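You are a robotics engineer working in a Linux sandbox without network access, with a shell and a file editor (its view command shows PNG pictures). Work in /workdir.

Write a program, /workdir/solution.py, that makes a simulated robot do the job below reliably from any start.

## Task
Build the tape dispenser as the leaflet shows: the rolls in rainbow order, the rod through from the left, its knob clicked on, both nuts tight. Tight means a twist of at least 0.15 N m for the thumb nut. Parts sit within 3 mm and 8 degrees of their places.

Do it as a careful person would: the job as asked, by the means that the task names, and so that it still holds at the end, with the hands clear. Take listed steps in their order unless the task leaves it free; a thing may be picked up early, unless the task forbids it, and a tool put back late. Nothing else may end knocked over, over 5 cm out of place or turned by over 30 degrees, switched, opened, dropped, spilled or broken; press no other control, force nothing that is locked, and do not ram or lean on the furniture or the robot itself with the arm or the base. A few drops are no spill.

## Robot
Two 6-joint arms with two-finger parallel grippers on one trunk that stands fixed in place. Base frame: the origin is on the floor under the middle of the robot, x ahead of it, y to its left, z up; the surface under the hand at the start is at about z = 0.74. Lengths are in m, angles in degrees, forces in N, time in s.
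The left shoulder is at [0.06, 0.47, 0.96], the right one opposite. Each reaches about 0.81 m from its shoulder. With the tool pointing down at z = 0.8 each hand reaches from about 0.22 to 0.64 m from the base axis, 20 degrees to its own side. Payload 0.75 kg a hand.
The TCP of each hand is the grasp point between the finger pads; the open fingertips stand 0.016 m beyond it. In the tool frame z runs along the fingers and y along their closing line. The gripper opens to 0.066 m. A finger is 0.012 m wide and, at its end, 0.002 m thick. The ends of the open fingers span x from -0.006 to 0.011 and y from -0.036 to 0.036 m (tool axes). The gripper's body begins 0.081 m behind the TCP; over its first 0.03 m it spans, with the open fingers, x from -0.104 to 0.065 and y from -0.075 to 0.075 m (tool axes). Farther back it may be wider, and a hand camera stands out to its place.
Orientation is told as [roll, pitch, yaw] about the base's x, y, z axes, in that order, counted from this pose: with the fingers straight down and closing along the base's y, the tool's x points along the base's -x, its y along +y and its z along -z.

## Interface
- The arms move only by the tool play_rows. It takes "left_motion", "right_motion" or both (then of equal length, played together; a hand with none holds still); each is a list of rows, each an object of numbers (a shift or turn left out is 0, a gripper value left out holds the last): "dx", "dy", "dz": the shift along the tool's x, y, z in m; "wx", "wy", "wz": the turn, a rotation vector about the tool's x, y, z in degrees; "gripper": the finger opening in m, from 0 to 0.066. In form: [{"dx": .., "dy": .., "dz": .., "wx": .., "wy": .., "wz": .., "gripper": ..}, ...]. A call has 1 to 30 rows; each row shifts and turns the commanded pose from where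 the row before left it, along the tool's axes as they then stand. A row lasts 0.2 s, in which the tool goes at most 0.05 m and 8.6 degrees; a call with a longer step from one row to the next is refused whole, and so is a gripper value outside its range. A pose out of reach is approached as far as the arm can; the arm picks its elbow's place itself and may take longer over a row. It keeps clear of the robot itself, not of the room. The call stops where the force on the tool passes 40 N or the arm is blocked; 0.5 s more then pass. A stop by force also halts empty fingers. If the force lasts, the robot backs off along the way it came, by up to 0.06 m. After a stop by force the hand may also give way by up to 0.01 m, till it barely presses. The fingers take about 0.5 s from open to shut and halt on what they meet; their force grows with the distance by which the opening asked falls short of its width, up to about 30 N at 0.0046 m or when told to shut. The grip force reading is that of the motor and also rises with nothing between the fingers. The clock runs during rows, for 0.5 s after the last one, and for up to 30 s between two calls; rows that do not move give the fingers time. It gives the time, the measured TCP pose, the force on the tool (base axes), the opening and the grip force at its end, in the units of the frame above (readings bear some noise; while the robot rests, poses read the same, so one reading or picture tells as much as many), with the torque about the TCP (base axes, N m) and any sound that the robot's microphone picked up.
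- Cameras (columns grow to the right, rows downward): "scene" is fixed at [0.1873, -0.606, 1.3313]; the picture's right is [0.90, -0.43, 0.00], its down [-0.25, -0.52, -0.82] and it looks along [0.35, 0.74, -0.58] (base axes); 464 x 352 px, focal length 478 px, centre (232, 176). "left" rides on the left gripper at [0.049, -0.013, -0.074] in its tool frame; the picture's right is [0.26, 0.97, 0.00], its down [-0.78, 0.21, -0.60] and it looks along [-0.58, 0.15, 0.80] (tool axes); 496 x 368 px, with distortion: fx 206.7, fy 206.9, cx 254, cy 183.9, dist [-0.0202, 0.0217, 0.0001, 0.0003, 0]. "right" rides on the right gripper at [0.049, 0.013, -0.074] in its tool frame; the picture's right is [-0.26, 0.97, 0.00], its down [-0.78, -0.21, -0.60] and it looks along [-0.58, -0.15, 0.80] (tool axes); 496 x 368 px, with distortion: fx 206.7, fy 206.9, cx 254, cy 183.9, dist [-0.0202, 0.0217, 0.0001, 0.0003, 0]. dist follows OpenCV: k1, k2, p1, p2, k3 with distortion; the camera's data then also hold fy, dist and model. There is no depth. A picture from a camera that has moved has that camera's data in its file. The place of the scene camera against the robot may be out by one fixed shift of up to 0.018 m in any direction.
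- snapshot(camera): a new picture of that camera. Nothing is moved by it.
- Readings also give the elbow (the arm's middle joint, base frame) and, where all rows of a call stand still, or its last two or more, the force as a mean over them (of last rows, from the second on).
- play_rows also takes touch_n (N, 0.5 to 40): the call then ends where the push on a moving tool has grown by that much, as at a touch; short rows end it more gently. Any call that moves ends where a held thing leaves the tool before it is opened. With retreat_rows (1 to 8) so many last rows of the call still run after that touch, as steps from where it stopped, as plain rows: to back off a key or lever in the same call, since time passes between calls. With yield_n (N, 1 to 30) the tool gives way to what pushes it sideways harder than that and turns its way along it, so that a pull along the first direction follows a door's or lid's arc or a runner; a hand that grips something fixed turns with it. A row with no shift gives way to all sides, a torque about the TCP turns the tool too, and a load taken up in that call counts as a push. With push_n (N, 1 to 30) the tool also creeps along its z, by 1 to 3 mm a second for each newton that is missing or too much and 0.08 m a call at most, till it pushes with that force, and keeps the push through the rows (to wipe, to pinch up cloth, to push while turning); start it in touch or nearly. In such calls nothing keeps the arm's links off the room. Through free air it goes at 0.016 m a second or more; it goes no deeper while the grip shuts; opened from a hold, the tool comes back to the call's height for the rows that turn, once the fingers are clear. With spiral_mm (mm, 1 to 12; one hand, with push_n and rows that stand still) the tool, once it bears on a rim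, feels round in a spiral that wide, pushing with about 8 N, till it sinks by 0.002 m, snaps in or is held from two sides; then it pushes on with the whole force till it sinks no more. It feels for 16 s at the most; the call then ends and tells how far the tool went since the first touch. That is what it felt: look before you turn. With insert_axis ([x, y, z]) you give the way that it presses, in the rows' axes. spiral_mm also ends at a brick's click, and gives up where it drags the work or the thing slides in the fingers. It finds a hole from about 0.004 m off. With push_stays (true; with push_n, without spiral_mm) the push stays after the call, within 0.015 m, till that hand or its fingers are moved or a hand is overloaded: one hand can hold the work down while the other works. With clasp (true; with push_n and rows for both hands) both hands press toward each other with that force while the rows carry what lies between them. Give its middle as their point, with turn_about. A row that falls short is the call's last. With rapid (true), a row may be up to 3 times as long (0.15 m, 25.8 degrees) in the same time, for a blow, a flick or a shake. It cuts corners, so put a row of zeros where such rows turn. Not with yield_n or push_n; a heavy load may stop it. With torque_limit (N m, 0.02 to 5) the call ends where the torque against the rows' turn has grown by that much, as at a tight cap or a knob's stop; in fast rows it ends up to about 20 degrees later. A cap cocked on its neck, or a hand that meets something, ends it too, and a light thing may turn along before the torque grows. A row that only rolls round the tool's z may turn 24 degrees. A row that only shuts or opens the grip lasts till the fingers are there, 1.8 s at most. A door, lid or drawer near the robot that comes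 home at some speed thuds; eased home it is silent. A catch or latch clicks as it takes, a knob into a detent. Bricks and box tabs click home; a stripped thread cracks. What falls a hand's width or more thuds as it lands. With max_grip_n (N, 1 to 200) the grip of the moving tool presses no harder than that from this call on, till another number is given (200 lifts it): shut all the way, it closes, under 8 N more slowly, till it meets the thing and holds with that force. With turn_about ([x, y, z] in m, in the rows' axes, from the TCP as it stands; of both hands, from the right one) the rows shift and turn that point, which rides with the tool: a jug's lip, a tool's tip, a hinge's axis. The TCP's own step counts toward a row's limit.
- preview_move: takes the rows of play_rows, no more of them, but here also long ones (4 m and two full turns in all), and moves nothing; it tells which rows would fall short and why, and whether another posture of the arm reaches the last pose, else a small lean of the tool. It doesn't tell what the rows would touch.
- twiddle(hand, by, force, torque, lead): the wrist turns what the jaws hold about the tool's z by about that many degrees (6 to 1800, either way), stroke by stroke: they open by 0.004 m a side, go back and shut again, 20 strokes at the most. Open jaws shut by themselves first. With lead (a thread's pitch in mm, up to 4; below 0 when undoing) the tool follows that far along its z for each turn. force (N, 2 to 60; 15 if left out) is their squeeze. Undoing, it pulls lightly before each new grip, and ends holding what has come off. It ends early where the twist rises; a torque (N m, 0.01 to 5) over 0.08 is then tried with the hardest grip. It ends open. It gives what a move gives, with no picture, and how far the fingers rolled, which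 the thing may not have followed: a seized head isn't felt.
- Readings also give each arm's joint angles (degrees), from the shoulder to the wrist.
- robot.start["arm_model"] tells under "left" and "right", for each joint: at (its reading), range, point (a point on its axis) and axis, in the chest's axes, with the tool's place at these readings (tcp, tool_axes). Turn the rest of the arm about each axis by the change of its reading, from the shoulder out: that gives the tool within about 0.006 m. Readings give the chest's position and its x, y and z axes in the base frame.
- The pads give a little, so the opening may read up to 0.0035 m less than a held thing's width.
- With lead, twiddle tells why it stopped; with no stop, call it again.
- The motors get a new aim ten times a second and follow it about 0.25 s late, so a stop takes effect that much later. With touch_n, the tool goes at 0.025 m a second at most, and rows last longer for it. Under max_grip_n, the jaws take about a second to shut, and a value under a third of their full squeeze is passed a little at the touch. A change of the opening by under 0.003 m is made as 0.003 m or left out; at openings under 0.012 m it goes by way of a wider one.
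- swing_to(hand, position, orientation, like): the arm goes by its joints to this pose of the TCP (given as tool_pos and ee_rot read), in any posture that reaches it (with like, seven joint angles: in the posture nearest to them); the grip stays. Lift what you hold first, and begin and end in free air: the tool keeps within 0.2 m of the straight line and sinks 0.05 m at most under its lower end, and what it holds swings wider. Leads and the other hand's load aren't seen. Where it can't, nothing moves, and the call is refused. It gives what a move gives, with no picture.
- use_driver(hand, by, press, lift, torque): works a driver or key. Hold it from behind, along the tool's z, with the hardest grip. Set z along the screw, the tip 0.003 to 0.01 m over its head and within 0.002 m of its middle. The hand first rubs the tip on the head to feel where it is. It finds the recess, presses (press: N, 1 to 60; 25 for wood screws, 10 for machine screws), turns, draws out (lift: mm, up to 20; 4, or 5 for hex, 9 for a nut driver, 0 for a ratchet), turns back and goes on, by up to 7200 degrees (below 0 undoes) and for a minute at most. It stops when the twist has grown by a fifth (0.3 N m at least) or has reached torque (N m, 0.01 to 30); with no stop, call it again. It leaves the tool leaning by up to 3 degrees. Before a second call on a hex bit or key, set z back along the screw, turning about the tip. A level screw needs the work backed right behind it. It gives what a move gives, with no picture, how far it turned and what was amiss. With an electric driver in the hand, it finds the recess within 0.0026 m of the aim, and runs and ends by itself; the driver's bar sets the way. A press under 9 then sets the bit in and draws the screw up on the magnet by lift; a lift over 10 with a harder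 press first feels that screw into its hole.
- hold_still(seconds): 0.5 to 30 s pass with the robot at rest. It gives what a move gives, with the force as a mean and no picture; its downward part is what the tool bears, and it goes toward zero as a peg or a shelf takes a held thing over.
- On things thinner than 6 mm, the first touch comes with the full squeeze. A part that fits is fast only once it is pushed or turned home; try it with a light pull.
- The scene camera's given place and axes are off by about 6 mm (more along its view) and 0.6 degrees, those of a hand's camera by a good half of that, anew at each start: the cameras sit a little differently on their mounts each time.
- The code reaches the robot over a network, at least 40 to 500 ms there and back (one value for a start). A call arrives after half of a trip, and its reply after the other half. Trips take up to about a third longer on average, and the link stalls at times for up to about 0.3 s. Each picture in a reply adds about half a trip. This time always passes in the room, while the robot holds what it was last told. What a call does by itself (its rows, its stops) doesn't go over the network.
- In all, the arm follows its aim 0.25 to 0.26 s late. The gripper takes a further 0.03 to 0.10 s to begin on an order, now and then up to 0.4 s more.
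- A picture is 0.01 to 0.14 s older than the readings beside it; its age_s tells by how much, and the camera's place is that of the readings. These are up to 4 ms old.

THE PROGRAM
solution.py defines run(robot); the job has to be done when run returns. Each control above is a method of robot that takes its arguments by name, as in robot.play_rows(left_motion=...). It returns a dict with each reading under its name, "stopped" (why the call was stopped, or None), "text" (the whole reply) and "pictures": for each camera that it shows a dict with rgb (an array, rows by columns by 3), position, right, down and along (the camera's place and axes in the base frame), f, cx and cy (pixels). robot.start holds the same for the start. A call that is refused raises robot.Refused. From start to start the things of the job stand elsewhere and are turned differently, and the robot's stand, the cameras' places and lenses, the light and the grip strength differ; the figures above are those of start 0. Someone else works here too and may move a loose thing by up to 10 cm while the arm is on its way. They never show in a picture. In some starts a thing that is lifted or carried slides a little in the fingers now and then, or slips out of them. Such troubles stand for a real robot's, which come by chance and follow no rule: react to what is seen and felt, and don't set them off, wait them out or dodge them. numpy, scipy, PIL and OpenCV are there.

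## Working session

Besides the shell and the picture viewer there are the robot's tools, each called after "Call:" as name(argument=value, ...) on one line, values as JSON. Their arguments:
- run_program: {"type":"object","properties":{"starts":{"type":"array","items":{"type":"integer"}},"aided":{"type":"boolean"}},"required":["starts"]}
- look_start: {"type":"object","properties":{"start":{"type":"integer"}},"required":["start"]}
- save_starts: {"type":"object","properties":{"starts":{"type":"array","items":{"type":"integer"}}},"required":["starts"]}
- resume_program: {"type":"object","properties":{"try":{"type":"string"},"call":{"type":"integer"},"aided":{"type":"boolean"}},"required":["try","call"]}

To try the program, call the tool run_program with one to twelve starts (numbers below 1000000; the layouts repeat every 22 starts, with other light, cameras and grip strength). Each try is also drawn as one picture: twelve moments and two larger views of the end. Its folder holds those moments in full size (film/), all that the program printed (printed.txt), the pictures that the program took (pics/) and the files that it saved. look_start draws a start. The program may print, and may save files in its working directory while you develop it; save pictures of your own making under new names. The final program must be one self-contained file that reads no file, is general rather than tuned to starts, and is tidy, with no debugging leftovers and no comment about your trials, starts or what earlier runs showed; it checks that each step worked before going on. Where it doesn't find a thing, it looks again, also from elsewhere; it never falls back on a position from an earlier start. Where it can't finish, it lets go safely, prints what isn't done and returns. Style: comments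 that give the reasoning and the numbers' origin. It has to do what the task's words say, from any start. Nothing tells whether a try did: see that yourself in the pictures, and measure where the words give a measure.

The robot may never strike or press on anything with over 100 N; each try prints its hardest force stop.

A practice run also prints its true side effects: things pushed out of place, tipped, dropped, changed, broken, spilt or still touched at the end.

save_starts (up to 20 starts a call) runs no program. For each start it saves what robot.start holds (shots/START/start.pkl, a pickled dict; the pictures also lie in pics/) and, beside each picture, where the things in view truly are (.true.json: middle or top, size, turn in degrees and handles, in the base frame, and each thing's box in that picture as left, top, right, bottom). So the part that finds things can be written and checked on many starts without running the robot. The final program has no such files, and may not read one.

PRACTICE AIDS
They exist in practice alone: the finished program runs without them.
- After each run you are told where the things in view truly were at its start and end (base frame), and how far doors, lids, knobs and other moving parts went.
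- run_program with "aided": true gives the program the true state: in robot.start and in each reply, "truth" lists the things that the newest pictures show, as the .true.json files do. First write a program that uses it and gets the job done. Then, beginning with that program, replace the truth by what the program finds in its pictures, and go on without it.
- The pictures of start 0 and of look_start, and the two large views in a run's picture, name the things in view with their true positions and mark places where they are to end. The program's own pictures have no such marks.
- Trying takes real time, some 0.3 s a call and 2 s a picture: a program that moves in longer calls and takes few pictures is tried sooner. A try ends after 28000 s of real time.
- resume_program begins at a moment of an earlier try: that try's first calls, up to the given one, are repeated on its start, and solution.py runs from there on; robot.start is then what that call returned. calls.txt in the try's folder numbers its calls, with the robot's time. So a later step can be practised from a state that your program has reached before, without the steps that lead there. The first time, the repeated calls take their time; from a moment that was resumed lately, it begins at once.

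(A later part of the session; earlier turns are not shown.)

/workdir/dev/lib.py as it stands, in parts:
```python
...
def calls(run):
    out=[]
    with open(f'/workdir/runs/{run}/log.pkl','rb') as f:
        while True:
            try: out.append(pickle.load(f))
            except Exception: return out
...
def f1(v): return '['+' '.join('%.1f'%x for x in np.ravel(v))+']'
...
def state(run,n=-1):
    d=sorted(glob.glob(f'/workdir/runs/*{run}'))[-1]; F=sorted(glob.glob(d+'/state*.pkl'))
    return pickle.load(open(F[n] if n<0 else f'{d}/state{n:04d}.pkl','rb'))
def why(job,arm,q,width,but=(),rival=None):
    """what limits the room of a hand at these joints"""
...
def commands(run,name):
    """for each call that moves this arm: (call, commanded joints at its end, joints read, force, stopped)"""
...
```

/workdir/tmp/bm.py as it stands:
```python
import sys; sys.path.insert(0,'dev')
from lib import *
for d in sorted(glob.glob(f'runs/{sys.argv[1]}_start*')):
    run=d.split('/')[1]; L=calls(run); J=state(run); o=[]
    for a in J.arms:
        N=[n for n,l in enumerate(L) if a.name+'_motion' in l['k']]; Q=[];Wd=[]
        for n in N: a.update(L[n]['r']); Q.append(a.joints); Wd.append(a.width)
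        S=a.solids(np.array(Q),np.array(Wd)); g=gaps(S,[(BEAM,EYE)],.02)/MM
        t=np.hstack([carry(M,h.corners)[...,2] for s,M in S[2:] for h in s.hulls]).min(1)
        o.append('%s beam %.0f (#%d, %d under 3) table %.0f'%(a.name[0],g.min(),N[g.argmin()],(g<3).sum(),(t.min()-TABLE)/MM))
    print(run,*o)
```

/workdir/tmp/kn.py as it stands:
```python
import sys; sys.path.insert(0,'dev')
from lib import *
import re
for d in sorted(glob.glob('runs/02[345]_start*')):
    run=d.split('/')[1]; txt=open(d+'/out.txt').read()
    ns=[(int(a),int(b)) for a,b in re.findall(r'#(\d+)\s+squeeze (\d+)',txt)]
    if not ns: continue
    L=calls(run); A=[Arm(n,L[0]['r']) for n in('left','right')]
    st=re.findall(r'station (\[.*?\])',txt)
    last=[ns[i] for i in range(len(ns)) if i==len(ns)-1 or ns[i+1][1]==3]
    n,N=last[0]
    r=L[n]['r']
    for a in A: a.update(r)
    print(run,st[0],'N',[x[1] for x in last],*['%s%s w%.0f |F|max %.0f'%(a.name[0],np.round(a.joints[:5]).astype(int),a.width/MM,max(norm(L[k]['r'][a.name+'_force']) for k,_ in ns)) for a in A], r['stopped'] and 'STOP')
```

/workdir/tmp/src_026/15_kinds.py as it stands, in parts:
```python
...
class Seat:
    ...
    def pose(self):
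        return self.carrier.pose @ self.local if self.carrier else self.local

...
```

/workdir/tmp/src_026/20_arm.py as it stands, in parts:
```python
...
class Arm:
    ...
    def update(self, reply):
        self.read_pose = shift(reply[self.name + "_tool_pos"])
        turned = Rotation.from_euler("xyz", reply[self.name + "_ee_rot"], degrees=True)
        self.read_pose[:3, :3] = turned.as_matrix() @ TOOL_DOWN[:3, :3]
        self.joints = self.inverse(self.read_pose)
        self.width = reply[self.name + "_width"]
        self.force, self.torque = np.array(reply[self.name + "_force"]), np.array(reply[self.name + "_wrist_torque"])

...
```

```bash
cd /workdir; ./ov 026 | cut -c1-420; tail -qn2 runs/026_start*/out.txt | grep -v STATE | sort | uniq -c; python tmp/bm.py 026; grep -h "wrench" runs/026_start*/out.txt | cut -c1-110; sed -i 's/02\[345\]/026/' tmp/kn.py; python tmp/kn.py
```

```text
52: #550 orange roll NS; #721 knob does not go home; #759 knob does not go home; #1069 nut is nowhere to be seen; #1312 done t=2696
65: #835 nut NS; #1083 nut is not tight yet; #1231 done t=2532
74: #199 yellow roll has left the fingers; #700 knob does not go home; #842 jaws did not close on the nut as they should; #1260 done t=2774
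75: #820 base NS; #894 nut is not tight yet; #1176 done t=2304
77: #476 rod cannot be put in place as it is held; #1097 done t=2614
78: #993 done t=1858
80: #973 done t=2202
82: #46 rod or its knob is nowhere to be seen; #247 violet roll has left the fingers; #793 orange roll NS; #1057 jaws did not close on the nut as they should; #1438 done t=2904
83: #412 no hand can take the red roll; #834 nut NS; #1095 done t=2161
84: #176 violet roll has left the fingers; #398 divider NS; #809 knob does not go home; #832 knob does not go home; #1370 done t=2603
85: #1034 done t=2047
86: #517 jaws did not close on the red roll as they shoul; #1072 base NS; #1120 hand cannot get to where it is needed; #1170 hand cannot get to where it is needed; #1220 hand cannot get to where it is needed; #1270 hand cannot get to where it is needed; #1320 hand cannot get to where it is needed; #1370 hand cannot get to where it is needed; 
      1 Looking again: a hand cannot get to where it is needed
     11 The dispenser is built.
026_start52 l beam -2 (#604, 1 under 3) table 16 r beam 5 (#631, 0 under 3) table 35
026_start65 l beam 5 (#481, 0 under 3) table 19 r beam 13 (#673, 0 under 3) table 33
026_start74 l beam 10 (#581, 0 under 3) table 14 r beam 19 (#494, 0 under 3) table 44
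026_start75 l beam 20 (#3, 0 under 3) table 19 r beam 10 (#204, 0 under 3) table 20
026_start77 l beam 16 (#595, 0 under 3) table 21 r beam 7 (#747, 0 under 3) table 40
026_start78 l beam 12 (#373, 0 under 3) table 17 r beam 16 (#639, 0 under 3) table 33
026_start80 l beam 5 (#426, 0 under 3) table 20 r beam 7 (#775, 0 under 3) table 20
026_start82 l beam 4 (#450, 0 under 3) table 19 r beam 17 (#983, 0 under 3) table 19
026_start83 l beam 10 (#92, 0 under 3) table 12 r beam 7 (#640, 0 under 3) table 20
026_start84 l beam 13 (#232, 0 under 3) table 21 r beam 10 (#474, 0 under 3) table 16
026_start85 l beam 5 (#188, 0 under 3) table 22 r beam 7 (#626, 0 under 3) table 17
026_start86 l beam 7 (#1268, 0 under 3) table 12 r beam 5 (#873, 0 under 3) table 17
#1065    wrench [ 0.37  0.47  0.38  0.52] 22.4 [0.3 -0.5 1.3]
#1263    wrench [ 0.37  0.47  0.49  0.64] 22.4 [0.0 -0.2 1.4]
#948    wrench [ 0.35  0.46  0.51  0.50] 22.6 [0.7 -0.9 1.4]
#1079    wrench [-0.02  0.00  0.04  0.10  0.03  0.01  0.04  0.04] 22.2 [-1.0 -1.5 1.9]
#1181    wrench [ 0.39  0.46  0.55  0.42] 23.3 [2.0 0.2 0.4]
#1046    wrench [ 0.39  0.48  0.34  0.27] 23.5 [1.8 -1.0 0.1]
#1210    wrench [ 0.24  0.39  0.53  0.49] 22.7 [-0.8 -0.4 2.3]
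#816    wrench [ 0.14  0.04  0.11  0.13  0.07 -0.01  0.08  0.25] 22.5 [4.4 -3.5 -4.1]
#890    wrench [ 0.18  0.16  0.08  0.07  0.04 -0.04  0.10  0.11] 22.4 [3.9 -2.9 -5.1]
#965    wrench [ 0.11  0.18  0.14  0.06  0.07 -0.02  0.10  0.14] 22.4 [4.3 -2.8 -5.3]
#1127    wrench [ 0.37  0.46  0.16  0.14] 23.8 [1.5 -1.9 -0.8]
#884    wrench [ 0.36  0.35  0.39  0.36] 23.4 [1.0 0.2 0.0]
#1047    wrench [ 0.42  0.45  0.64  0.49] 22.6 [-1.4 -0.5 1.7]
#781    wrench [ 0.38  0.47  0.34  0.29] 23.8 [1.9 -0.5 -0.2]
#944    wrench [ 0.26  0.33  0.60  0.57] 22.7 [-0.9 -0.8 1.6]
#788    wrench [ 0.36  0.42  0.55  0.50] 22.9 [0.1 0.1 1.5]
#923    wrench [ 0.36  0.45  0.54  0.42] 23.1 [0.7 -0.1 0.7]
#1243    wrench [ 0.34  0.46  0.50  0.41] 23.2 [-0.4 -0.4 0.6]
#1388    wrench [ 0.31  0.34  0.43  0.63] 22.3 [-1.4 -1.1 1.7]
#827    wrench [ 0.27  0.18  0.06 -0.01] 23.6 [1.8 0.2 -1.6]
#1046    wrench [ 0.27  0.44  0.42  0.26] 23.6 [1.2 -0.4 -0.4]
#1157    wrench [ 0.42  0.50  0.53  0.50] 22.6 [-1.0 -0.5 0.9]
#1320    wrench [ 0.40  0.50  0.43  0.37] 23.4 [0.4 -0.3 -0.3]
#817    wrench [ 0.47  0.42  0.50  0.36] 22.8 [-1.1 -1.6 0.2]
#985    wrench [ 0.45  0.34  0.34  0.28] 23.8 [1.5 -0.2 0.3]
#904    wrench [ 0.30  0.35  0.27  0.30] 23.7 [2.4 -0.7 -0.9]
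#1068    wrench [ 0.37  0.33  0.27  0.29] 23.9 [3.8 -1.1 -1.2]
026_start52 [  0.39  -0.23 -63.86] N [11, 11, 15] l[ 62  58  54   4  37] w0 |F|max 32 r[ 14  33  99  15  54] w21 |F|max 21 STOP
026_start65 [   0.32   -0.12 -102.95] N [11] l[ 52  48  71  19  51] w0 |F|max 21 r[  33   22  122   32   35] w21 |F|max 18 None
026_start74 [  0.39  -0.23 -63.84] N [15, 13] l[ 56  56  64  51  28] w0 |F|max 38 r[  13   33  100   19   54] w21 |F|max 20 STOP
026_start75 [   0.36   -0.02 -117.33] N [11] l[ 38  49  69  28  60] w0 |F|max 21 r[  42   27  129  130   27] w21 |F|max 28 None
026_start77 [  0.30   0.03 -89.64] N [9] l[  45   26  114   35   29] w0 |F|max 23 r[  51   31  103   17   35] w21 |F|max 23 None
026_start78 [  0.32  -0.10 -82.47] N [11] l[ 54  38  90  18  35] w0 |F|max 28 r[  22   30  123   75   43] w21 |F|max 20 None
026_start80 [  0.31  -0.08 254.01] N [11] l[ 49  45  78  24  48] w0 |F|max 20 r[  41   22  121   29   34] w21 |F|max 21 None
026_start82 [  0.32  -0.14 -94.81] N [11] l[ 57  44  80  10  35] w0 |F|max 20 r[ 54  19 136 -91  23] w21 |F|max 22 None
026_start83 [  0.27   0.12  83.36] N [11] l[  42   18  128   24   36] w21 |F|max 18 r[ 63  35  96  30  36] w0 |F|max 29 None
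026_start84 [  0.40  -0.07 -94.01] N [15, 5, 11] l[ 44  46  75  22  46] w0 |F|max 30 r[ 35  33  99  17  41] w20 |F|max 27 None
026_start85 [   0.26    0.11 -273.42] N [9] l[  45   17  130   30   33] w21 |F|max 15 r[ 63  34  99  30  33] w0 |F|max 24 None
026_start86 [   0.30    0.04  264.63] N [9] l[  45   29  108   30   32] w0 |F|max 17 r[  46   28  114   59   30] w21 |F|max 22 None
```

```bash
cd /workdir && R=026 W=200 ./p 86 1055 1175 | grep -v "twist" | head -40;  python - <<'E'
import sys; sys.path.insert(0,'dev')
from lib import *
J=state('026_start86',1120); L=calls('026_start86')
for n in range(1112,1121):
    r=L[n]['r']
    if 'left_tool_pos' in r:
        for a in J.arms:
            if a.name+'_motion' in L[n]['k']: a.update(r); print(n,a.name,why(J,a,a.joints,a.width),f1(a.pose[:3,3]/MM),r['text'][:260] if 'reach' in r['text'] else '')
print([(f1(t.pose[:3,3]/MM),t.fast) for t in J.world.all('nut')])
E
```

```text
#1057 see l nut 0.68/38 d0.7,0.0 > d1.9,3.7
#1062 stroke [-0.3 0.6 0.9 -0.0 -0.4 0.1] 22.5
#1068 wrench [ 0.37 0.33 0.27 0.29] 23.9 [3.8 -1.1 -1.2]
#1072 LOW base 0.49/287 [0.1 -0.5 0.0 0.0 0.0 0.3]
#1072 LOW base 0.49/0 [0.1 -0.5 0.0 0.0 0.0 0.3]
Looking again: the base is not seen where it was expected
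#1072 == STATE trouble t=2233 cpu=159 mem=237
#1117 == STATE survey t=2328 cpu=178 mem=237
#1119 see l base 0.81/604 d0.4,0.2 | bar 0.98/59 d1.0,2.8
 #1120 REACH the arm would meet the robot's body; short b
Looking again: a hand cannot get to where it is needed
#1120 == STATE trouble t=2353 cpu=178 mem=237
#1167 == STATE survey t=2445 cpu=197 mem=237
#1169 see l base 0.86/597 d0.4,0.2 | bar 1.00/59 d0.8,2.8
 #1170 REACH the arm would meet the robot's body; short b
Looking again: a hand cannot get to where it is needed
#1170 == STATE trouble t=2472 cpu=198 mem=237
1113 right [41.0 38.4 65.4 -31.2 65.9 -108.2]  [548.1 -156.8 919.8] 
1115 right [56.3 11.4 116.6 -63.0 40.5 -61.7]  [387.7 -154.8 917.6] 
1117 right [4.9 -24.9 120.4 -0.1 79.9 -0.1]  [306.6 -451.9 1029.4] 
1118 left [65.4 26.3 99.2 -0.3 53.9 -36.5]  [243.6 83.9 830.3] 
1120 left [66.7 28.5 101.1 -2.9 48.4 -33.5] bar 8.6, nut 7.8 [241.5 82.6 805.6] time_s: 2353.4
left_tool_pos: [0.2385, 0.0749, 0.8043]
left_ee_rot: [2.9, -0.4, -102.0]
left_force: [1.5, -3.4, 4.5]
left_wrist_torque: [0.26, 0.16, 0.06]
left_width: 0.0269
left_grip_force: 0.1
left_joint angles: [66.7, 28.5, 0.0, 101.1, -2.9, 48.4, -33.4]
le
[('[245.5 109.4 787.9]', False), ('[219.9 -28.3 787.6]', np.True_)]
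```

```bash
cd /workdir && grep -l "robot's body\|robot.s body" runs/0*/out.txt | tr '\n' ' '; grep -h "robot.*s body" runs/026_start86/out.txt | cut -c1-330; grep -n "def palm_shape" -A16 src/10_shapes.py; R=026 W=100 ./p 86 1055 1073 | grep -c . ; ./v 026_start86 0 1072
```

```text
runs/015_start16/out.txt runs/015_start4/out.txt runs/015_start9/out.txt runs/017_start7/out.txt runs/019_start23/out.txt runs/019_start28/out.txt runs/019_start30/out.txt runs/019_start36/out.txt runs/019_start39/out.txt runs/019_start40/out.txt runs/024_start57/out.txt runs/026_start86/out.txt    #1120 play_rows {'left hand out of reach, approached as far as the arm can': "row 4 (row 4: the arm would meet the robot's body; short b
   #1170 play_rows {'left hand out of reach, approached as far as the arm can': "row 5 (row 5: the arm would meet the robot's body; short b
   #1220 play_rows {'left hand out of reach, approached as far as the arm can': "row 5 (row 5: the arm would meet the robot's body; short b
   #1270 play_rows {'left hand out of reach, approached as far as the arm can': "row 4 (row 4: the arm would meet the robot's body; short b
   #1320 play_rows {'left hand out of reach, approached as far as the arm can': "row 4 (row 4: the arm would meet the robot's body; short b
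   #1370 play_rows {'left hand out of reach, approached as far as the arm can': "row 4 (row 4: the arm would meet the robot's body; short b
219:def palm_shape(side):
220-    return (Shape()
221-            .solid(block((-32, 32), (-75, 75), (-81, -112)), spacing=15)  # the fingers' rail
222-            .solid(block((30, 66), (-5 * side, 31 * side), (-66, -108)), spacing=15)  # the camera
223-            .solid(block((-106, -30), (-25, 25), (-81, -155)), spacing=15)  # the bracket opposite
224-            .solid(block((-34, 34), (-34, 34), (-112, -230)), spacing=25))
225-
226-
227-FINGERS = {side: finger_shape(side) for side in (-1, 1)}
228-FOREARM = Shape().solid(block((-35, 35), (-45, 45), (-310, 20)), spacing=30)
229-
230-# The beam that carries the arms stands over the table's near edge. This is its upper front edge,
231-# with 8 mm added, as the robot holds its arms that far off it.
232-BEAM_X, BEAM_Z = 185.0, 842.0
233-BEAM = Shape().solid(block((-100, BEAM_X), (-380, 380), (700, BEAM_Z)), spacing=10)
11
```

View /workdir/tmp/a.png

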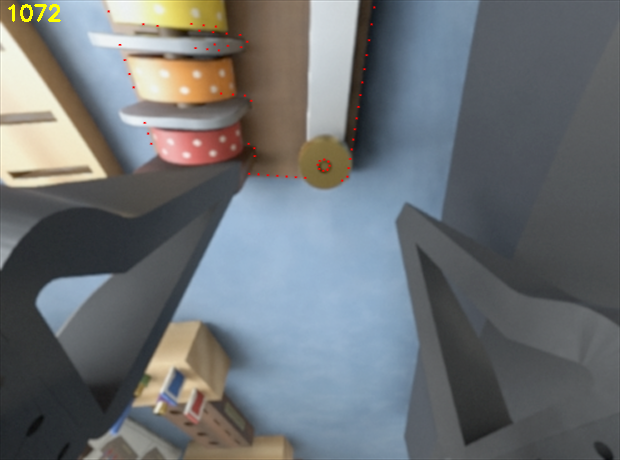

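```bash
cd /workdir && cat > tmp/wr.py <<'E'
import sys; sys.path.insert(0,'dev')
from lib import *
for run,e in zip(sys.argv[1::2],sys.argv[2::2]):
    e=int(e); L=calls(run); J=state(run); name='left' if 'left_motion' in L[e]['k'] else 'right'; A=J.arms[name=='right']; _,C=commands(run,name); C={c[0]:c for c in C}
    print(run,name)
    for n in range(e-13,e+1):
        r=L[n]['r']
        if name+'_motion' not in L[n]['k']: continue
        A.update(r); b=[t for t in r.get('truth',[]) if t['name']=='dispenser base']; u=[t for t in r.get('truth',[]) if 'nut' in t['name']]
        print(n,'q',f1(A.joints[[1,2,5]]),'tips',f1((A.pose@TIPS)[:3,3]/MM),'w%.1f'%(A.width/MM),f1(A.force),'T%.2f'%A.torque[2],'lead6 %.2f'%(C[n][1][5]-A.joints[5]),*[f1(np.array(t['centre'])*1000)+'%d/%d'%(t['yaw'],t['tilt']) for t in b+u])
E
python tmp/wr.py 026_start75 816 026_start75 965 026_start65 1079 026_start65 1181; R=026 ./q 75 780 820 | grep -v "twist 6"| cut -c1-110;  R=026 ./q 65 1040 1083 | grep -v "twist 6"| cut -c1-110
```

```text
026_start75 left
803 q [38.0 82.8 151.9] tips [339.7 69.9 790.6] w33.4 [1.4 -1.4 -0.3] T0.02 lead6 0.11 [349.0 -14.0 767.0]-114/0
804 q [38.0 82.7 151.9] tips [339.9 69.8 790.8] w33.4 [-4.9 5.9 -1.8] T0.06 lead6 0.11 [349.0 -14.0 767.0]-114/0
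805 q [38.0 82.7 151.8] tips [340.0 69.8 790.9] w33.4 [4.6 -6.1 -2.2] T0.00 lead6 0.13 [349.0 -14.0 767.0]-114/0
806 q [38.0 82.7 152.0] tips [340.3 69.6 790.7] w22.6 [2.3 -2.5 -0.2] T0.04 lead6 -0.03 [349.0 -14.0 767.0]-114/0
807 q [38.0 82.8 152.5] tips [340.4 69.6 790.4] w22.5 [10.1 -13.6 17.0] T0.02 lead6 -0.49 [349.0 -14.0 767.0]-114/0
808 q [38.1 82.9 147.2] tips [340.3 70.7 789.0] w23.1 [2.7 -4.5 13.1] T0.20 lead6 -1.15 [349.0 -13.0 767.0]-114/0
809 q [38.3 83.0 140.9] tips [340.3 71.4 787.3] w23.7 [7.6 -9.6 14.5] T0.10 lead6 -0.84 [348.0 -13.0 767.0]-114/0
810 q [38.4 83.0 134.9] tips [340.5 72.3 786.5] w24.0 [3.8 -4.5 12.6] T0.17 lead6 -0.80 [348.0 -13.0 767.0]-114/0
811 q [38.4 83.0 128.8] tips [340.7 72.8 786.1] w24.0 [5.8 -6.1 11.9] T0.19 lead6 -0.72 [348.0 -13.0 767.0]-114/0
812 q [38.5 83.1 123.0] tips [341.1 73.8 785.2] w23.8 [1.3 1.1 9.5] T0.13 lead6 -0.93 [348.0 -13.0 767.0]-114/0
813 q [38.6 83.0 116.5] tips [341.4 74.4 784.5] w22.9 [-3.1 7.9 10.1] T0.05 lead6 -0.45 [348.0 -13.0 767.0]-114/0
814 q [38.7 83.0 110.8] tips [340.1 75.4 783.9] w22.4 [3.5 -1.0 9.7] T0.14 lead6 -0.74 [347.0 -12.0 767.0]-113/0
815 q [38.7 83.1 105.3] tips [340.0 75.4 783.4] w22.5 [0.8 1.7 9.3] T0.31 lead6 -1.26 [346.0 -12.0 767.0]-113/0
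816 q [38.7 83.1 105.2] tips [340.0 75.4 783.5] w22.5 [-6.7 10.0 0.4] T0.08 lead6 0.15 [346.0 -12.0 767.0]-113/0
026_start75 left
953 q [36.5 85.9 151.8] tips [330.4 73.4 789.0] w33.4 [-4.6 7.8 -2.4] T0.09 lead6 -0.20 [342.0 -10.0 767.0]-112/0
954 q [36.5 85.9 151.7] tips [331.3 72.6 789.3] w33.4 [1.7 -2.6 -1.3] T0.03 lead6 -0.07 [342.0 -10.0 767.0]-112/0
955 q [36.5 86.0 151.8] tips [331.5 72.7 789.4] w22.5 [-3.3 4.8 0.7] T0.08 lead6 -0.14 [342.0 -10.0 767.0]-112/0
956 q [36.4 86.1 151.9] tips [331.6 72.7 789.1] w22.5 [8.8 -11.5 17.8] T-0.08 lead6 -0.18 [342.0 -10.0 767.0]-112/0
957 q [36.6 86.1 146.8] tips [331.2 73.3 787.5] w23.1 [2.3 -3.3 14.3] T0.17 lead6 -1.11 [342.0 -10.0 767.0]-112/0
958 q [36.8 86.1 140.9] tips [331.7 74.3 786.1] w23.6 [3.5 -4.3 11.9] T0.24 lead6 -1.22 [342.0 -10.0 767.0]-112/0
959 q [36.9 86.2 134.5] tips [331.8 75.2 785.1] w24.0 [-2.9 5.4 8.7] T0.20 lead6 -0.81 [342.0 -10.0 767.0]-112/0
960 q [36.9 86.2 128.3] tips [332.1 76.0 784.5] w24.0 [9.2 -10.7 12.5] T0.12 lead6 -0.61 [342.0 -10.0 767.0]-112/0
961 q [36.9 86.3 122.2] tips [331.9 77.2 783.8] w23.8 [-3.6 6.8 8.9] T0.13 lead6 -0.46 [341.0 -9.0 767.0]-112/0
962 q [37.1 86.2 115.9] tips [332.1 77.9 782.9] w22.9 [-2.5 7.8 9.2] T0.04 lead6 -0.16 [341.0 -9.0 767.0]-112/0
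963 q [37.2 86.2 110.8] tips [331.7 78.5 782.2] w22.4 [-1.6 6.4 7.7] T0.16 lead6 -1.04 [340.0 -8.0 767.0]-112/0
964 q [37.2 86.2 104.9] tips [331.5 77.8 782.1] w22.4 [1.0 0.8 8.4] T0.20 lead6 -1.20 [340.0 -8.0 767.0]-112/0
965 q [37.2 86.1 104.8] tips [331.5 77.9 782.2] w22.4 [0.0 2.0 -0.4] T0.02 lead6 0.05 [340.0 -8.0 767.0]-112/0
026_start65 right
1066 q [32.2 94.9 -98.7] tips [275.0 -71.0 789.4] w33.3 [-1.0 -0.6 -5.2] T0.00 lead6 -0.07 [304.0 -144.0 767.0]-100/0
1067 q [32.2 94.9 -98.7] tips [276.6 -71.4 789.6] w33.3 [5.5 10.0 -4.1] T-0.01 lead6 -0.02 [304.0 -144.0 767.0]-100/0
1068 q [32.1 94.9 -99.0] tips [275.5 -70.9 789.6] w33.3 [1.7 4.6 -3.9] T0.04 lead6 0.21 [304.0 -144.0 767.0]-100/0
1069 q [32.1 94.9 -99.0] tips [275.6 -71.0 789.8] w22.2 [-2.4 -4.1 0.4] T0.01 lead6 0.23 [304.0 -143.0 767.0]-100/0
1070 q [32.1 95.0 -98.7] tips [275.7 -71.2 789.4] w22.2 [7.3 13.7 18.8] T0.01 lead6 -0.35 [304.0 -143.0 767.0]-100/0
1071 q [32.1 95.1 -93.4] tips [275.6 -71.3 789.4] w22.2 [4.3 6.4 14.2] T0.04 lead6 0.39 [304.0 -144.0 767.0]-100/0
1072 q [32.1 95.1 -87.1] tips [275.5 -71.4 789.4] w22.2 [4.2 6.9 14.3] T0.06 lead6 0.07 [304.0 -144.0 767.0]-100/0
1073 q [32.1 95.1 -80.9] tips [275.5 -71.4 789.4] w22.2 [5.1 10.3 13.8] T0.10 lead6 -0.13 [303.0 -144.0 767.0]-100/0
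1074 q [32.1 95.1 -75.6] tips [275.2 -71.8 789.4] w22.2 [1.4 6.5 13.7] T0.16 lead6 0.55 [303.0 -144.0 767.0]-100/0
1075 q [32.1 95.2 -69.4] tips [275.3 -71.8 789.2] w22.2 [5.8 11.1 17.4] T0.09 lead6 0.42 [303.0 -144.0 767.0]-100/0
1076 q [32.1 95.1 -62.9] tips [274.8 -72.5 789.3] w22.2 [5.8 7.9 12.9] T0.07 lead6 -0.14 [303.0 -145.0 767.0]-100/0
1077 q [32.0 95.2 -57.2] tips [274.7 -72.6 789.2] w22.2 [3.6 6.6 12.9] T0.10 lead6 0.23 [303.0 -145.0 767.0]-100/0
1078 q [32.1 95.2 -51.3] tips [274.7 -72.8 789.2] w22.2 [0.1 0.7 12.5] T0.10 lead6 0.27 [303.0 -145.0 767.0]-100/0
1079 q [32.0 95.2 -51.3] tips [274.5 -72.8 789.4] w22.2 [3.3 6.3 0.6] T0.01 lead6 -0.07 [303.0 -146.0 767.0]-100/0
026_start65 right
1168 q [31.8 95.5 -147.7] tips [272.2 -77.7 789.8] w32.9 [-4.2 -11.3 -1.0] T0.06 lead6 0.08 [301.0 -149.0 767.0]-99/0
1169 q [31.8 95.4 -147.6] tips [272.5 -76.7 790.2] w32.9 [1.5 1.3 -0.4] T0.01 lead6 0.04 [301.0 -149.0 767.0]-99/0
1170 q [31.8 95.4 -147.7] tips [272.5 -76.6 790.2] w32.9 [2.1 2.0 0.8] T0.01 lead6 0.13 [301.0 -149.0 767.0]-99/0
1171 q [31.8 95.5 -147.7] tips [272.4 -76.6 790.2] w32.9 [1.3 1.9 -0.4] T0.03 lead6 0.13 [301.0 -149.0 767.0]-99/0
1172 q [31.8 95.5 -147.6] tips [272.4 -76.4 790.2] w32.9 [2.4 1.2 -0.1] T0.04 lead6 0.07 [301.0 -149.0 767.0]-99/0
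1173 q [31.8 95.6 -147.3] tips [270.7 -76.5 789.5] w32.9 [-0.3 -0.1 -1.5] T0.01 lead6 -0.25 [301.0 -149.0 767.0]-99/0
1174 q [31.8 95.6 -147.6] tips [270.6 -76.4 789.6] w32.9 [-0.3 -0.5 -1.3] T0.04 lead6 0.17 [301.0 -149.0 767.0]-99/0
1175 q [31.8 95.6 -147.3] tips [271.0 -76.8 789.6] w22.2 [-3.1 -3.7 -0.1] T0.03 lead6 -0.07 [300.0 -148.0 767.0]-99/0
1176 q [31.8 95.6 -147.3] tips [271.2 -76.9 789.4] w22.2 [-0.5 -1.5 16.1] T0.00 lead6 0.06 [300.0 -148.0 767.0]-99/0
1177 q [31.8 95.6 -143.1] tips [271.0 -77.0 789.2] w22.2 [1.0 0.2 13.5] T0.45 lead6 1.85 [300.0 -148.0 767.0]-99/0
1178 q [31.8 95.6 -137.4] tips [270.8 -77.0 789.1] w22.6 [0.7 0.5 13.3] T0.52 lead6 2.10 [300.0 -148.0 767.0]-99/0
1179 q [31.8 95.7 -131.5] tips [270.3 -77.3 788.9] w22.6 [-0.4 -1.0 13.3] T0.61 lead6 2.26 [299.0 -149.0 767.0]-99/0
1180 q [31.9 95.7 -125.2] tips [269.8 -77.4 787.9] w23.3 [-0.5 -2.2 13.9] T0.48 lead6 1.88 [299.0 -149.0 767.0]-99/0
1181 q [31.9 95.7 -124.8] tips [269.7 -77.3 788.2] w23.3 [2.8 5.8 3.2] T-0.01 lead6 -0.28 [299.0 -149.0 767.0]-99/0
#781 stroke [-0.4 -0.1 0.6 0.1 -0.4 0.5] 23.4
#785 twist 280 q6 -118 [0.26, 0.02, 0.31] [4.0 -6.4 11.5]
#789 twist -278 q6 160 [-0.14, 0.01, 0.01] [-1.0 1.3 -1.1]
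#792 stroke [0.5 0.0 -0.8 0.2 -0.5 0.3] 22.6
 #794 play_rows {'stopped': 'stopped in row 4 (left hand): the torque grew by the amount asked; the commanded 
#794 twist 280 q6 152 [0.25, 0.33, -0.09] [5.0 -6.2 1.2]
#806 stroke [0.3 -0.5 -0.3 -0.2 -1.0 -0.0] 22.6
#816 wrench [ 0.14 0.04 0.11 0.13 0.07 -0.01 0.08 0.25] 22.5 [4.4 -3.5 -4.1]
#820 LOW base 0.39/259 [0.4 0.2 0.0 -0.0 0.0 1.5]
#820 LOW base 0.39/0 [0.4 0.2 0.0 -0.0 0.0 1.5]
Looking again: the base is not seen where it was expected
#820 == STATE trouble t=1561 cpu=101 mem=227
#1045 stroke [0.4 -0.7 0.8 0.4 0.3 0.1] 20.4
#1049 twist 280 q6 119 [0.3, -0.1, 0.02] [-5.1 -6.0 6.0]
#1053 twist -280 q6 -160 [0.28, -0.12, -0.09] [-1.4 -3.4 -1.0]
#1054 LOW nut 0.58/24 [-0.2 0.1 -0.0 0.0 -0.0 -0.1]
#1058 stroke [0.8 0.2 -0.3 0.3 0.3 0.2] 22.2
 #1060 play_rows {'stopped': 'stopped in row 18 (right hand): the torque grew by the amount asked; the command
#1060 twist 280 q6 -98 [0.3, -0.04, -0.17] [-3.8 -5.5 0.0]
#1069 stroke [0.1 -0.1 0.7 0.4 -0.3 -0.2] 22.2
#1079 wrench [-0.02 0.00 0.04 0.10 0.03 0.01 0.04 0.04] 22.2 [-1.0 -1.5 1.9]
#1083 nut [-0.3 -0.2 0.1]
Looking again: a nut is not tight yet
#1083 == STATE trouble t=2216 cpu=133 mem=337
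```

```bash
cd /workdir && R=026 ./q 84 775 870 | cut -c1-125; echo; R=026 ./q 52 700 830 | grep -v "STATE" | cut -c1-125; echo; R=026 ./q 74 680 740 | grep -v "STATE" | cut -c1-125
```

```text
#775 grip knob [0.2 -0.1 1.0 -0.2 -0.2 -0.1] width 21.1 of 22
#783 LOW rod 0.00/0 [-0.2 0.1 0.1 -0.0 0.3 -0.4]
#786 LOW rod 0.00/0 [0.0 -0.0 0.9 0.0 -0.0 0.0]
#786 pushed to -0.0 of 1.0, seen [-0.0 0.0 0.0 0.0 -0.0 -0.0] [-15.1 17.0 2.8]
#796 feed 0 aim [0.0 0.0 0.0] start [1.7 0.2 0.7]
#797 gone [-9.3 1.0 0.4] [-13.7 -9.8 3.0]
#798 squeeze 3 [8.5 -8.0 -0.6] [-2.4 -1.3 0.8] [2.9 8.8 -1.4] [0.9 -0.7 0.4]
#799 squeeze 5 [11.2 -5.9 1.6] [-3.2 0.4 1.3] [-8.9 -1.8 0.1] [0.5 -0.2 0.1]
#800 squeeze 7 [15.2 -7.7 0.6] [-3.2 1.4 1.5] [-22.6 -13.6 0.6] [0.4 0.3 0.2]
#801 squeeze 9 [19.4 -8.1 3.2] [-3.1 1.8 1.5] [-17.4 -4.8 2.1] [0.4 0.6 0.5]
#802 squeeze 11 [18.5 -4.1 5.6] [-3.8 2.4 1.7] [-26.9 -13.6 2.4] [0.4 0.4 0.7]
#803 squeeze 13 [16.8 0.8 4.0] [-5.2 1.9 1.7] [-24.8 -12.4 3.2] [0.6 0.7 0.8]
#804 squeeze 15 [15.2 0.8 5.3] [-11.2 -0.9 1.6] [-13.7 4.7 2.9] [4.3 0.2 1.0]
Looking again: the knob does not go home
#809 == STATE trouble t=1488 cpu=159 mem=325
#819 LOW rod 0.00/0 [0.0 0.0 0.9 -0.0 0.0 0.0]
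#822 LOW rod 0.00/0 [0.6 -0.0 0.9 0.0 -0.0 -0.0]
#822 pushed to -0.6 of 1.0, seen [-0.6 0.0 0.0 0.0 -0.0 -0.0] [-14.5 16.1 3.7]
#825 LOW knob 0.48/25 [0.1 -0.0 -0.1 -0.0 -0.2 0.0]
#826 squeeze 3 [3.1 -2.9 -1.2] [-3.4 -0.9 0.7] [-4.3 -2.0 -0.7] [1.0 -0.3 0.3]
#827 squeeze 5 [10.1 -12.1 0.9] [-8.2 -0.7 3.0] [-13.6 -13.1 1.6] [6.5 -1.7 3.6]
Looking again: the knob does not go home
#832 == STATE trouble t=1529 cpu=163 mem=325
#870 rests knob [-0.8 -0.8 -0.2 -0.0 -0.1 -1.1]

#701 LOW rod 0.00/0 [-0.7 -0.1 0.1 -0.0 0.2 0.3]
#704 LOW rod 0.00/0 [0.0 0.0 0.9 0.0 -0.0 -0.0]
#704 pushed to -0.0 of 1.0, seen [-0.0 -0.0 0.0 0.0 -0.0 0.0] [-14.9 25.9 3.4]
#710 feed 0 aim [0.0 0.0 0.0] start [0.1 0.5 0.2]
#711 gone [-10.4 -0.5 -1.2] [15.6 2.6 -5.7]
#712 squeeze 3 [3.1 -8.0 -0.5] [-0.8 -1.3 0.2] [1.0 0.9 -0.3] [-0.4 0.4 0.2]
#713 squeeze 5 [5.3 -7.9 0.6] [-0.6 -1.3 0.3] [-22.6 -0.1 -0.7] [-0.1 0.3 0.4]
#714 squeeze 7 [6.7 -10.5 2.1] [-0.5 -1.5 0.2] [1.7 0.3 1.7] [0.3 0.1 0.8]
#715 squeeze 9 [10.5 -8.6 5.3] [-0.6 -1.4 0.2] [-32.0 -0.5 0.3] [0.1 0.1 0.8]
 #716 play_rows {'stopped': 'stopped in row 4 (left hand): the force on the tool passed its limit at 40 N (the readings 
#716 squeeze 11 [-0.7 -5.7 0.3] [-0.3 -1.1 -0.1] [17.2 0.4 0.5] [0.1 0.2 0.7]
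Looking again: the knob does not go home
#735 LOW rod 0.00/0 [0.0 -0.0 0.9 -0.0 -0.0 -0.0]
#738 LOW rod 0.00/0 [0.0 0.0 0.9 -0.0 -0.0 -0.0]
#738 pushed to 0.0 of 1.0, seen [0.0 0.0 0.0 0.0 -0.0 0.0] [-15.4 27.7 3.4]
#748 feed 0 aim [0.0 0.0 0.0] start [0.2 0.6 0.6]
#749 gone [-10.0 0.0 -1.2] [16.5 3.3 -7.7]
#750 squeeze 3 [4.3 4.4 0.0] [-0.8 -0.2 0.0] [8.2 0.4 0.0] [-0.2 0.4 0.4]
#751 squeeze 5 [7.4 3.7 1.9] [-0.9 -0.4 -0.2] [-25.4 -0.7 -0.7] [-0.2 0.3 0.4]
#752 squeeze 7 [8.2 -4.5 1.5] [-0.9 -1.1 -0.2] [-1.3 1.0 1.4] [0.1 0.1 0.7]
#753 squeeze 9 [10.9 2.0 4.2] [-0.9 -1.3 -0.3] [-32.0 -0.2 0.5] [0.1 0.1 0.7]
 #754 play_rows {'stopped': 'stopped in row 2 (left hand): the force on the tool passed its limit at 40 N (the readings 
#754 squeeze 11 [-0.5 -5.7 -0.5] [-0.5 -1.3 -0.4] [16.8 0.8 0.5] [0.1 0.5 0.9]
Looking again: the knob does not go home
#796 LOW rod 0.00/0 [-0.5 -0.2 0.1 0.0 1.1 -0.2]
#800 LOW rod 0.00/0 [0.3 0.0 0.9 -0.0 0.0 -0.0]
#800 pushed to -0.3 of 1.0, seen [-0.3 -0.0 -0.0 -0.0 0.0 -0.0] [-13.9 17.9 6.6]
#806 feed 0 aim [0.0 0.0 0.0] start [0.9 0.4 -0.1]
#807 gone [-10.1 -0.0 -1.7] [16.0 2.7 -5.7]
#808 squeeze 3 [3.4 4.4 -0.7] [-1.3 -0.1 0.5] [-0.2 0.5 -0.1] [-0.3 -0.1 -0.2]
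#809 squeeze 5 [5.0 -0.2 1.4] [-1.3 -0.3 0.4] [-2.0 0.4 -0.9] [-0.2 0.0 -0.1]
#810 squeeze 7 [8.3 -3.5 4.1] [-1.3 -0.5 0.4] [-8.0 0.3 -1.2] [-0.2 0.0 -0.1]
#811 squeeze 9 [9.9 -1.7 5.1] [-1.6 -0.7 -0.2] [-21.5 -1.6 1.6] [-0.4 1.0 -0.3]
#812 squeeze 11 [15.9 4.7 6.8] [-1.5 -1.2 -0.2] [-19.1 -1.6 2.6] [-0.2 1.0 -0.1]
#813 squeeze 13 [14.5 -8.2 7.6] [-1.5 -1.2 -0.1] [-21.8 -1.7 1.6] [-0.1 0.7 0.2]
 #814 play_rows {'heard': 'snap'}
#814 squeeze 15 [15.0 -10.2 10.4] [-2.9 -1.5 -0.4] [-19.6 0.2 3.2] [0.6 0.5 0.1]
#823 rests knob [-0.1 -0.3 -0.1 0.0 0.1 -0.0]

#687 feed 0 aim [0.0 0.0 0.0] start [-0.2 -0.1 0.1]
#688 gone [-10.1 -0.9 -1.1] [14.5 1.3 -5.7]
#689 squeeze 3 [4.7 -5.5 -0.2] [-0.7 -0.9 -0.1] [-9.4 -1.0 0.5] [0.1 0.2 0.3]
#690 squeeze 5 [8.1 2.5 1.3] [-0.6 -0.8 -0.2] [-18.4 -2.5 1.1] [0.1 0.1 0.5]
#691 squeeze 7 [7.3 -7.7 1.1] [-0.8 -1.2 -0.1] [-13.2 -1.9 1.7] [0.1 -0.1 0.8]
#692 squeeze 9 [10.5 -7.1 2.5] [-0.4 -1.3 -0.2] [-15.0 -0.4 2.8] [0.6 -0.3 1.2]
#693 squeeze 11 [9.3 -11.2 3.6] [-0.8 -2.2 -0.1] [-30.5 -3.5 4.1] [0.3 0.2 0.6]
#694 squeeze 13 [12.3 -13.7 5.5] [-2.8 -1.7 -1.2] [-28.9 -3.1 4.0] [0.6 0.4 0.8]
 #695 play_rows {'stopped': 'stopped in row 4 (left hand): the force on the tool passed its limit at 40 N (the readings 
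#695 squeeze 15 [2.3 8.5 1.8] [-6.4 -1.3 -2.6] [5.6 1.0 -0.2] [1.1 0.2 1.3]
Looking again: the knob does not go home
#710 LOW knob 0.28/40 [0.3 -0.2 0.2 -0.1 0.1 0.1]
#713 LOW rod 0.00/0 [0.1 0.0 0.9 -0.0 0.0 0.0]
#717 LOW rod 0.00/0 [0.0 0.0 0.9 0.0 -0.0 0.0]
#717 pushed to -0.0 of 1.0, seen [-0.0 0.0 0.0 -0.0 -0.0 -0.0] [-14.3 20.8 6.0]
#723 feed 0 aim [0.0 0.0 0.0] start [0.2 0.0 -0.1]
#724 gone [-10.1 -0.0 -0.8] [13.0 2.7 -7.1]
#725 squeeze 3 [5.3 7.6 0.4] [-0.5 0.4 0.2] [-20.6 -3.9 0.3] [-0.2 0.1 0.6]
#726 squeeze 5 [10.5 6.8 1.4] [-0.5 -0.8 -0.4] [-17.8 -1.7 1.7] [-0.1 -0.2 1.1]
#727 squeeze 7 [11.6 2.0 1.0] [-0.4 -1.3 -0.7] [0.3 3.5 2.0] [0.8 -0.3 1.7]
#728 squeeze 9 [11.4 -9.2 1.6] [-0.0 -2.5 -1.0] [-25.0 -1.9 4.9] [0.9 -0.2 1.5]
#729 squeeze 11 [13.7 -5.5 3.9] [-0.3 -2.5 -1.0] [-37.0 -6.1 6.2] [1.0 0.3 1.6]
 #730 play_rows {'heard': 'snap'}
#730 squeeze 13 [15.5 -12.2 3.4] [-0.6 -2.2 -0.9] [-31.8 -2.4 7.3] [1.3 0.4 1.7]
#739 rests knob [0.2 -0.1 -0.1 -0.0 0.2 -0.0]
```

```bash
cd /workdir; R=026 ./q 83 0 470 | grep "fetch\|Looking\|rests" | cut -c1-110 | head -50; echo; R=026 ./p 52 540 552 | cut -c1-130 | tail -7; echo; R=026 ./p 82 785 795 | cut -c1-130| tail -7; echo; R=026 ./q 77 465 600 | grep -v "feed\|gone" | cut -c1-130 | head -14; echo;  R=026 ./p 82 0 92 | cut -c1-130 | head
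```

```text
#57 rests base [0.3 0.1 -0.0 -0.0 -0.0 -0.0]
#70 rests base [1.1 0.0 0.0 0.0 0.0 0.0]
#70 fetch orange roll left 7.6 lean 45 to base [-39.0 24.0 31.0]
#100 rests orange roll [-0.0 0.3 -0.1 0.0 -0.4 0.2]
#100 fetch green roll left 0.3 lean 20 to base [13.0 24.0 31.0]
#126 rests green roll [-0.3 0.1 0.3 -0.0 -0.1 0.5]
#126 fetch violet roll left 0.4 lean 20 to base [65.0 24.0 31.0]
#149 rests violet roll [0.2 0.2 0.2 0.0 -0.0 0.8]
#149 fetch red roll left 1.5 lean 23 to base [-65.0 24.0 31.0]
#178 rests red roll [-0.8 -0.0 -0.2 -0.0 -0.2 0.2]
#178 fetch blue roll left 1.9 lean 40 to base [39.0 24.0 31.0]
#208 rests blue roll [0.3 -0.2 0.3 -0.0 -0.4 0.4]
#208 fetch yellow roll left 4.1 lean 40 to base [-13.0 24.0 31.0]
#237 rests yellow roll [-0.5 -0.1 0.4 -0.0 -0.5 0.1]
#237 fetch divider left 0.7 lean 0 to base [-26.0 24.0 33.0]
#268 rests divider [-0.1 -0.0 0.1 -0.4 0.0 -0.2]
#268 fetch divider left 2.7 lean 10 to base [0.0 24.0 33.0]
#301 rests divider [-0.1 0.1 0.0 -0.1 -0.1 -0.3]
#301 fetch divider left 0.3 lean 0 to base [-52.0 24.0 33.0]
#330 rests divider [0.1 0.0 -0.1 -0.0 0.3 -0.1]
#330 fetch divider left 0.3 lean 0 to base [52.0 24.0 33.0]
#356 rests divider [-0.2 0.4 -0.6 0.1 0.3 0.0]
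#356 fetch divider left 0.3 lean 0 to base [26.0 24.0 33.0]
#383 rests divider [-0.1 0.0 -0.1 0.1 0.1 0.2]
#383 fetch end plate left 0.4 lean 10 to base [-80.5 24.0 33.0]
#412 rests end plate [0.2 0.1 -0.3 -0.1 0.3 0.2]
#412 fetch red roll left 1007.0 lean 26 to base [-65.0 24.0 31.0]
Looking again: no hand can take the red roll
#458 fetch end plate left 0.1 lean 0 to base [80.5 24.0 33.0]

#542 feed 0 aim [0.0 0.0 0.0] start [1.2 -1.5 0.9]
#545 see lr base 0.82/685 d0.2,0.1 | rod 0.96/85 d0.1,0.1
#545 gone [13.1 -0.5 -0.7] [-12.4 17.2 4.7]
#550 LOW orange roll 0.55/33 [-0.5 -0.0 0.1 0.0 0.5 0.5]
#550 LOW orange roll 0.55/0 [-0.5 -0.0 0.1 0.0 0.5 0.5]
Looking again: the orange roll is not seen where it was expected
#550 == STATE trouble t=1050 cpu=103 mem=266

#785 feed 0 aim [0.0 0.0 0.0] start [1.4 0.1 -0.1]
#788 see lr base 0.88/569 d0.2,0.0 | rod 0.87/86 d0.2,0.2
#788 gone [11.4 0.4 -1.5] [-11.0 14.3 2.9]
#793 LOW orange roll 0.55/31 [-0.4 -0.2 -0.1 -0.0 -1.1 -0.7]
#793 LOW orange roll 0.55/0 [-0.4 -0.2 -0.1 -0.0 -1.1 -0.7]
Looking again: the orange roll is not seen where it was expected
#793 == STATE trouble t=1558 cpu=158 mem=274

#466 grip rod [0.3 0.3 0.0 -0.1 0.1 0.5] width 10.6 of 12
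#472 LOW rod 0.51/84 [-0.2 0.4 -0.1 0.9 0.0 -1.2]
#476 LOW rod 0.52/83 [-0.1 0.1 -0.1 0.5 -0.3 -0.8]
Looking again: the rod cannot be put in place as it is held
#476 == STATE trouble t=1125 cpu=92 mem=230
#575 == STATE survey t=1379 cpu=129 mem=258
#575 fetch rod right 9.3 lean 4 to None [300.0 -210.0 748.8]
#580 grip rod [0.4 -0.3 -0.2 0.1 0.4 0.1] width 10.5 of 12
#590 rests rod [-0.3 2.0 0.3 -0.0 -0.9 -0.1]
#590 fetch rod left 3.6 lean 22 to base [-4.0 24.0 33.0]
#599 grip rod [0.2 0.7 -0.2 0.3 -0.1 0.2] width 20.4 of 22

#46 == STATE survey t=89 cpu=31 mem=274
Looking again: the rod or its knob is nowhere to be seen
#46 == STATE trouble t=89 cpu=31 mem=274
#90 == STATE survey t=199 cpu=47 mem=274
#90 station [ 0.32 -0.14 -94.81] effort 64.06135969767828 way 19.18209939955908
#90 slide right 49 51
#92 see r base 0.97/303 d0.2,0.1
```

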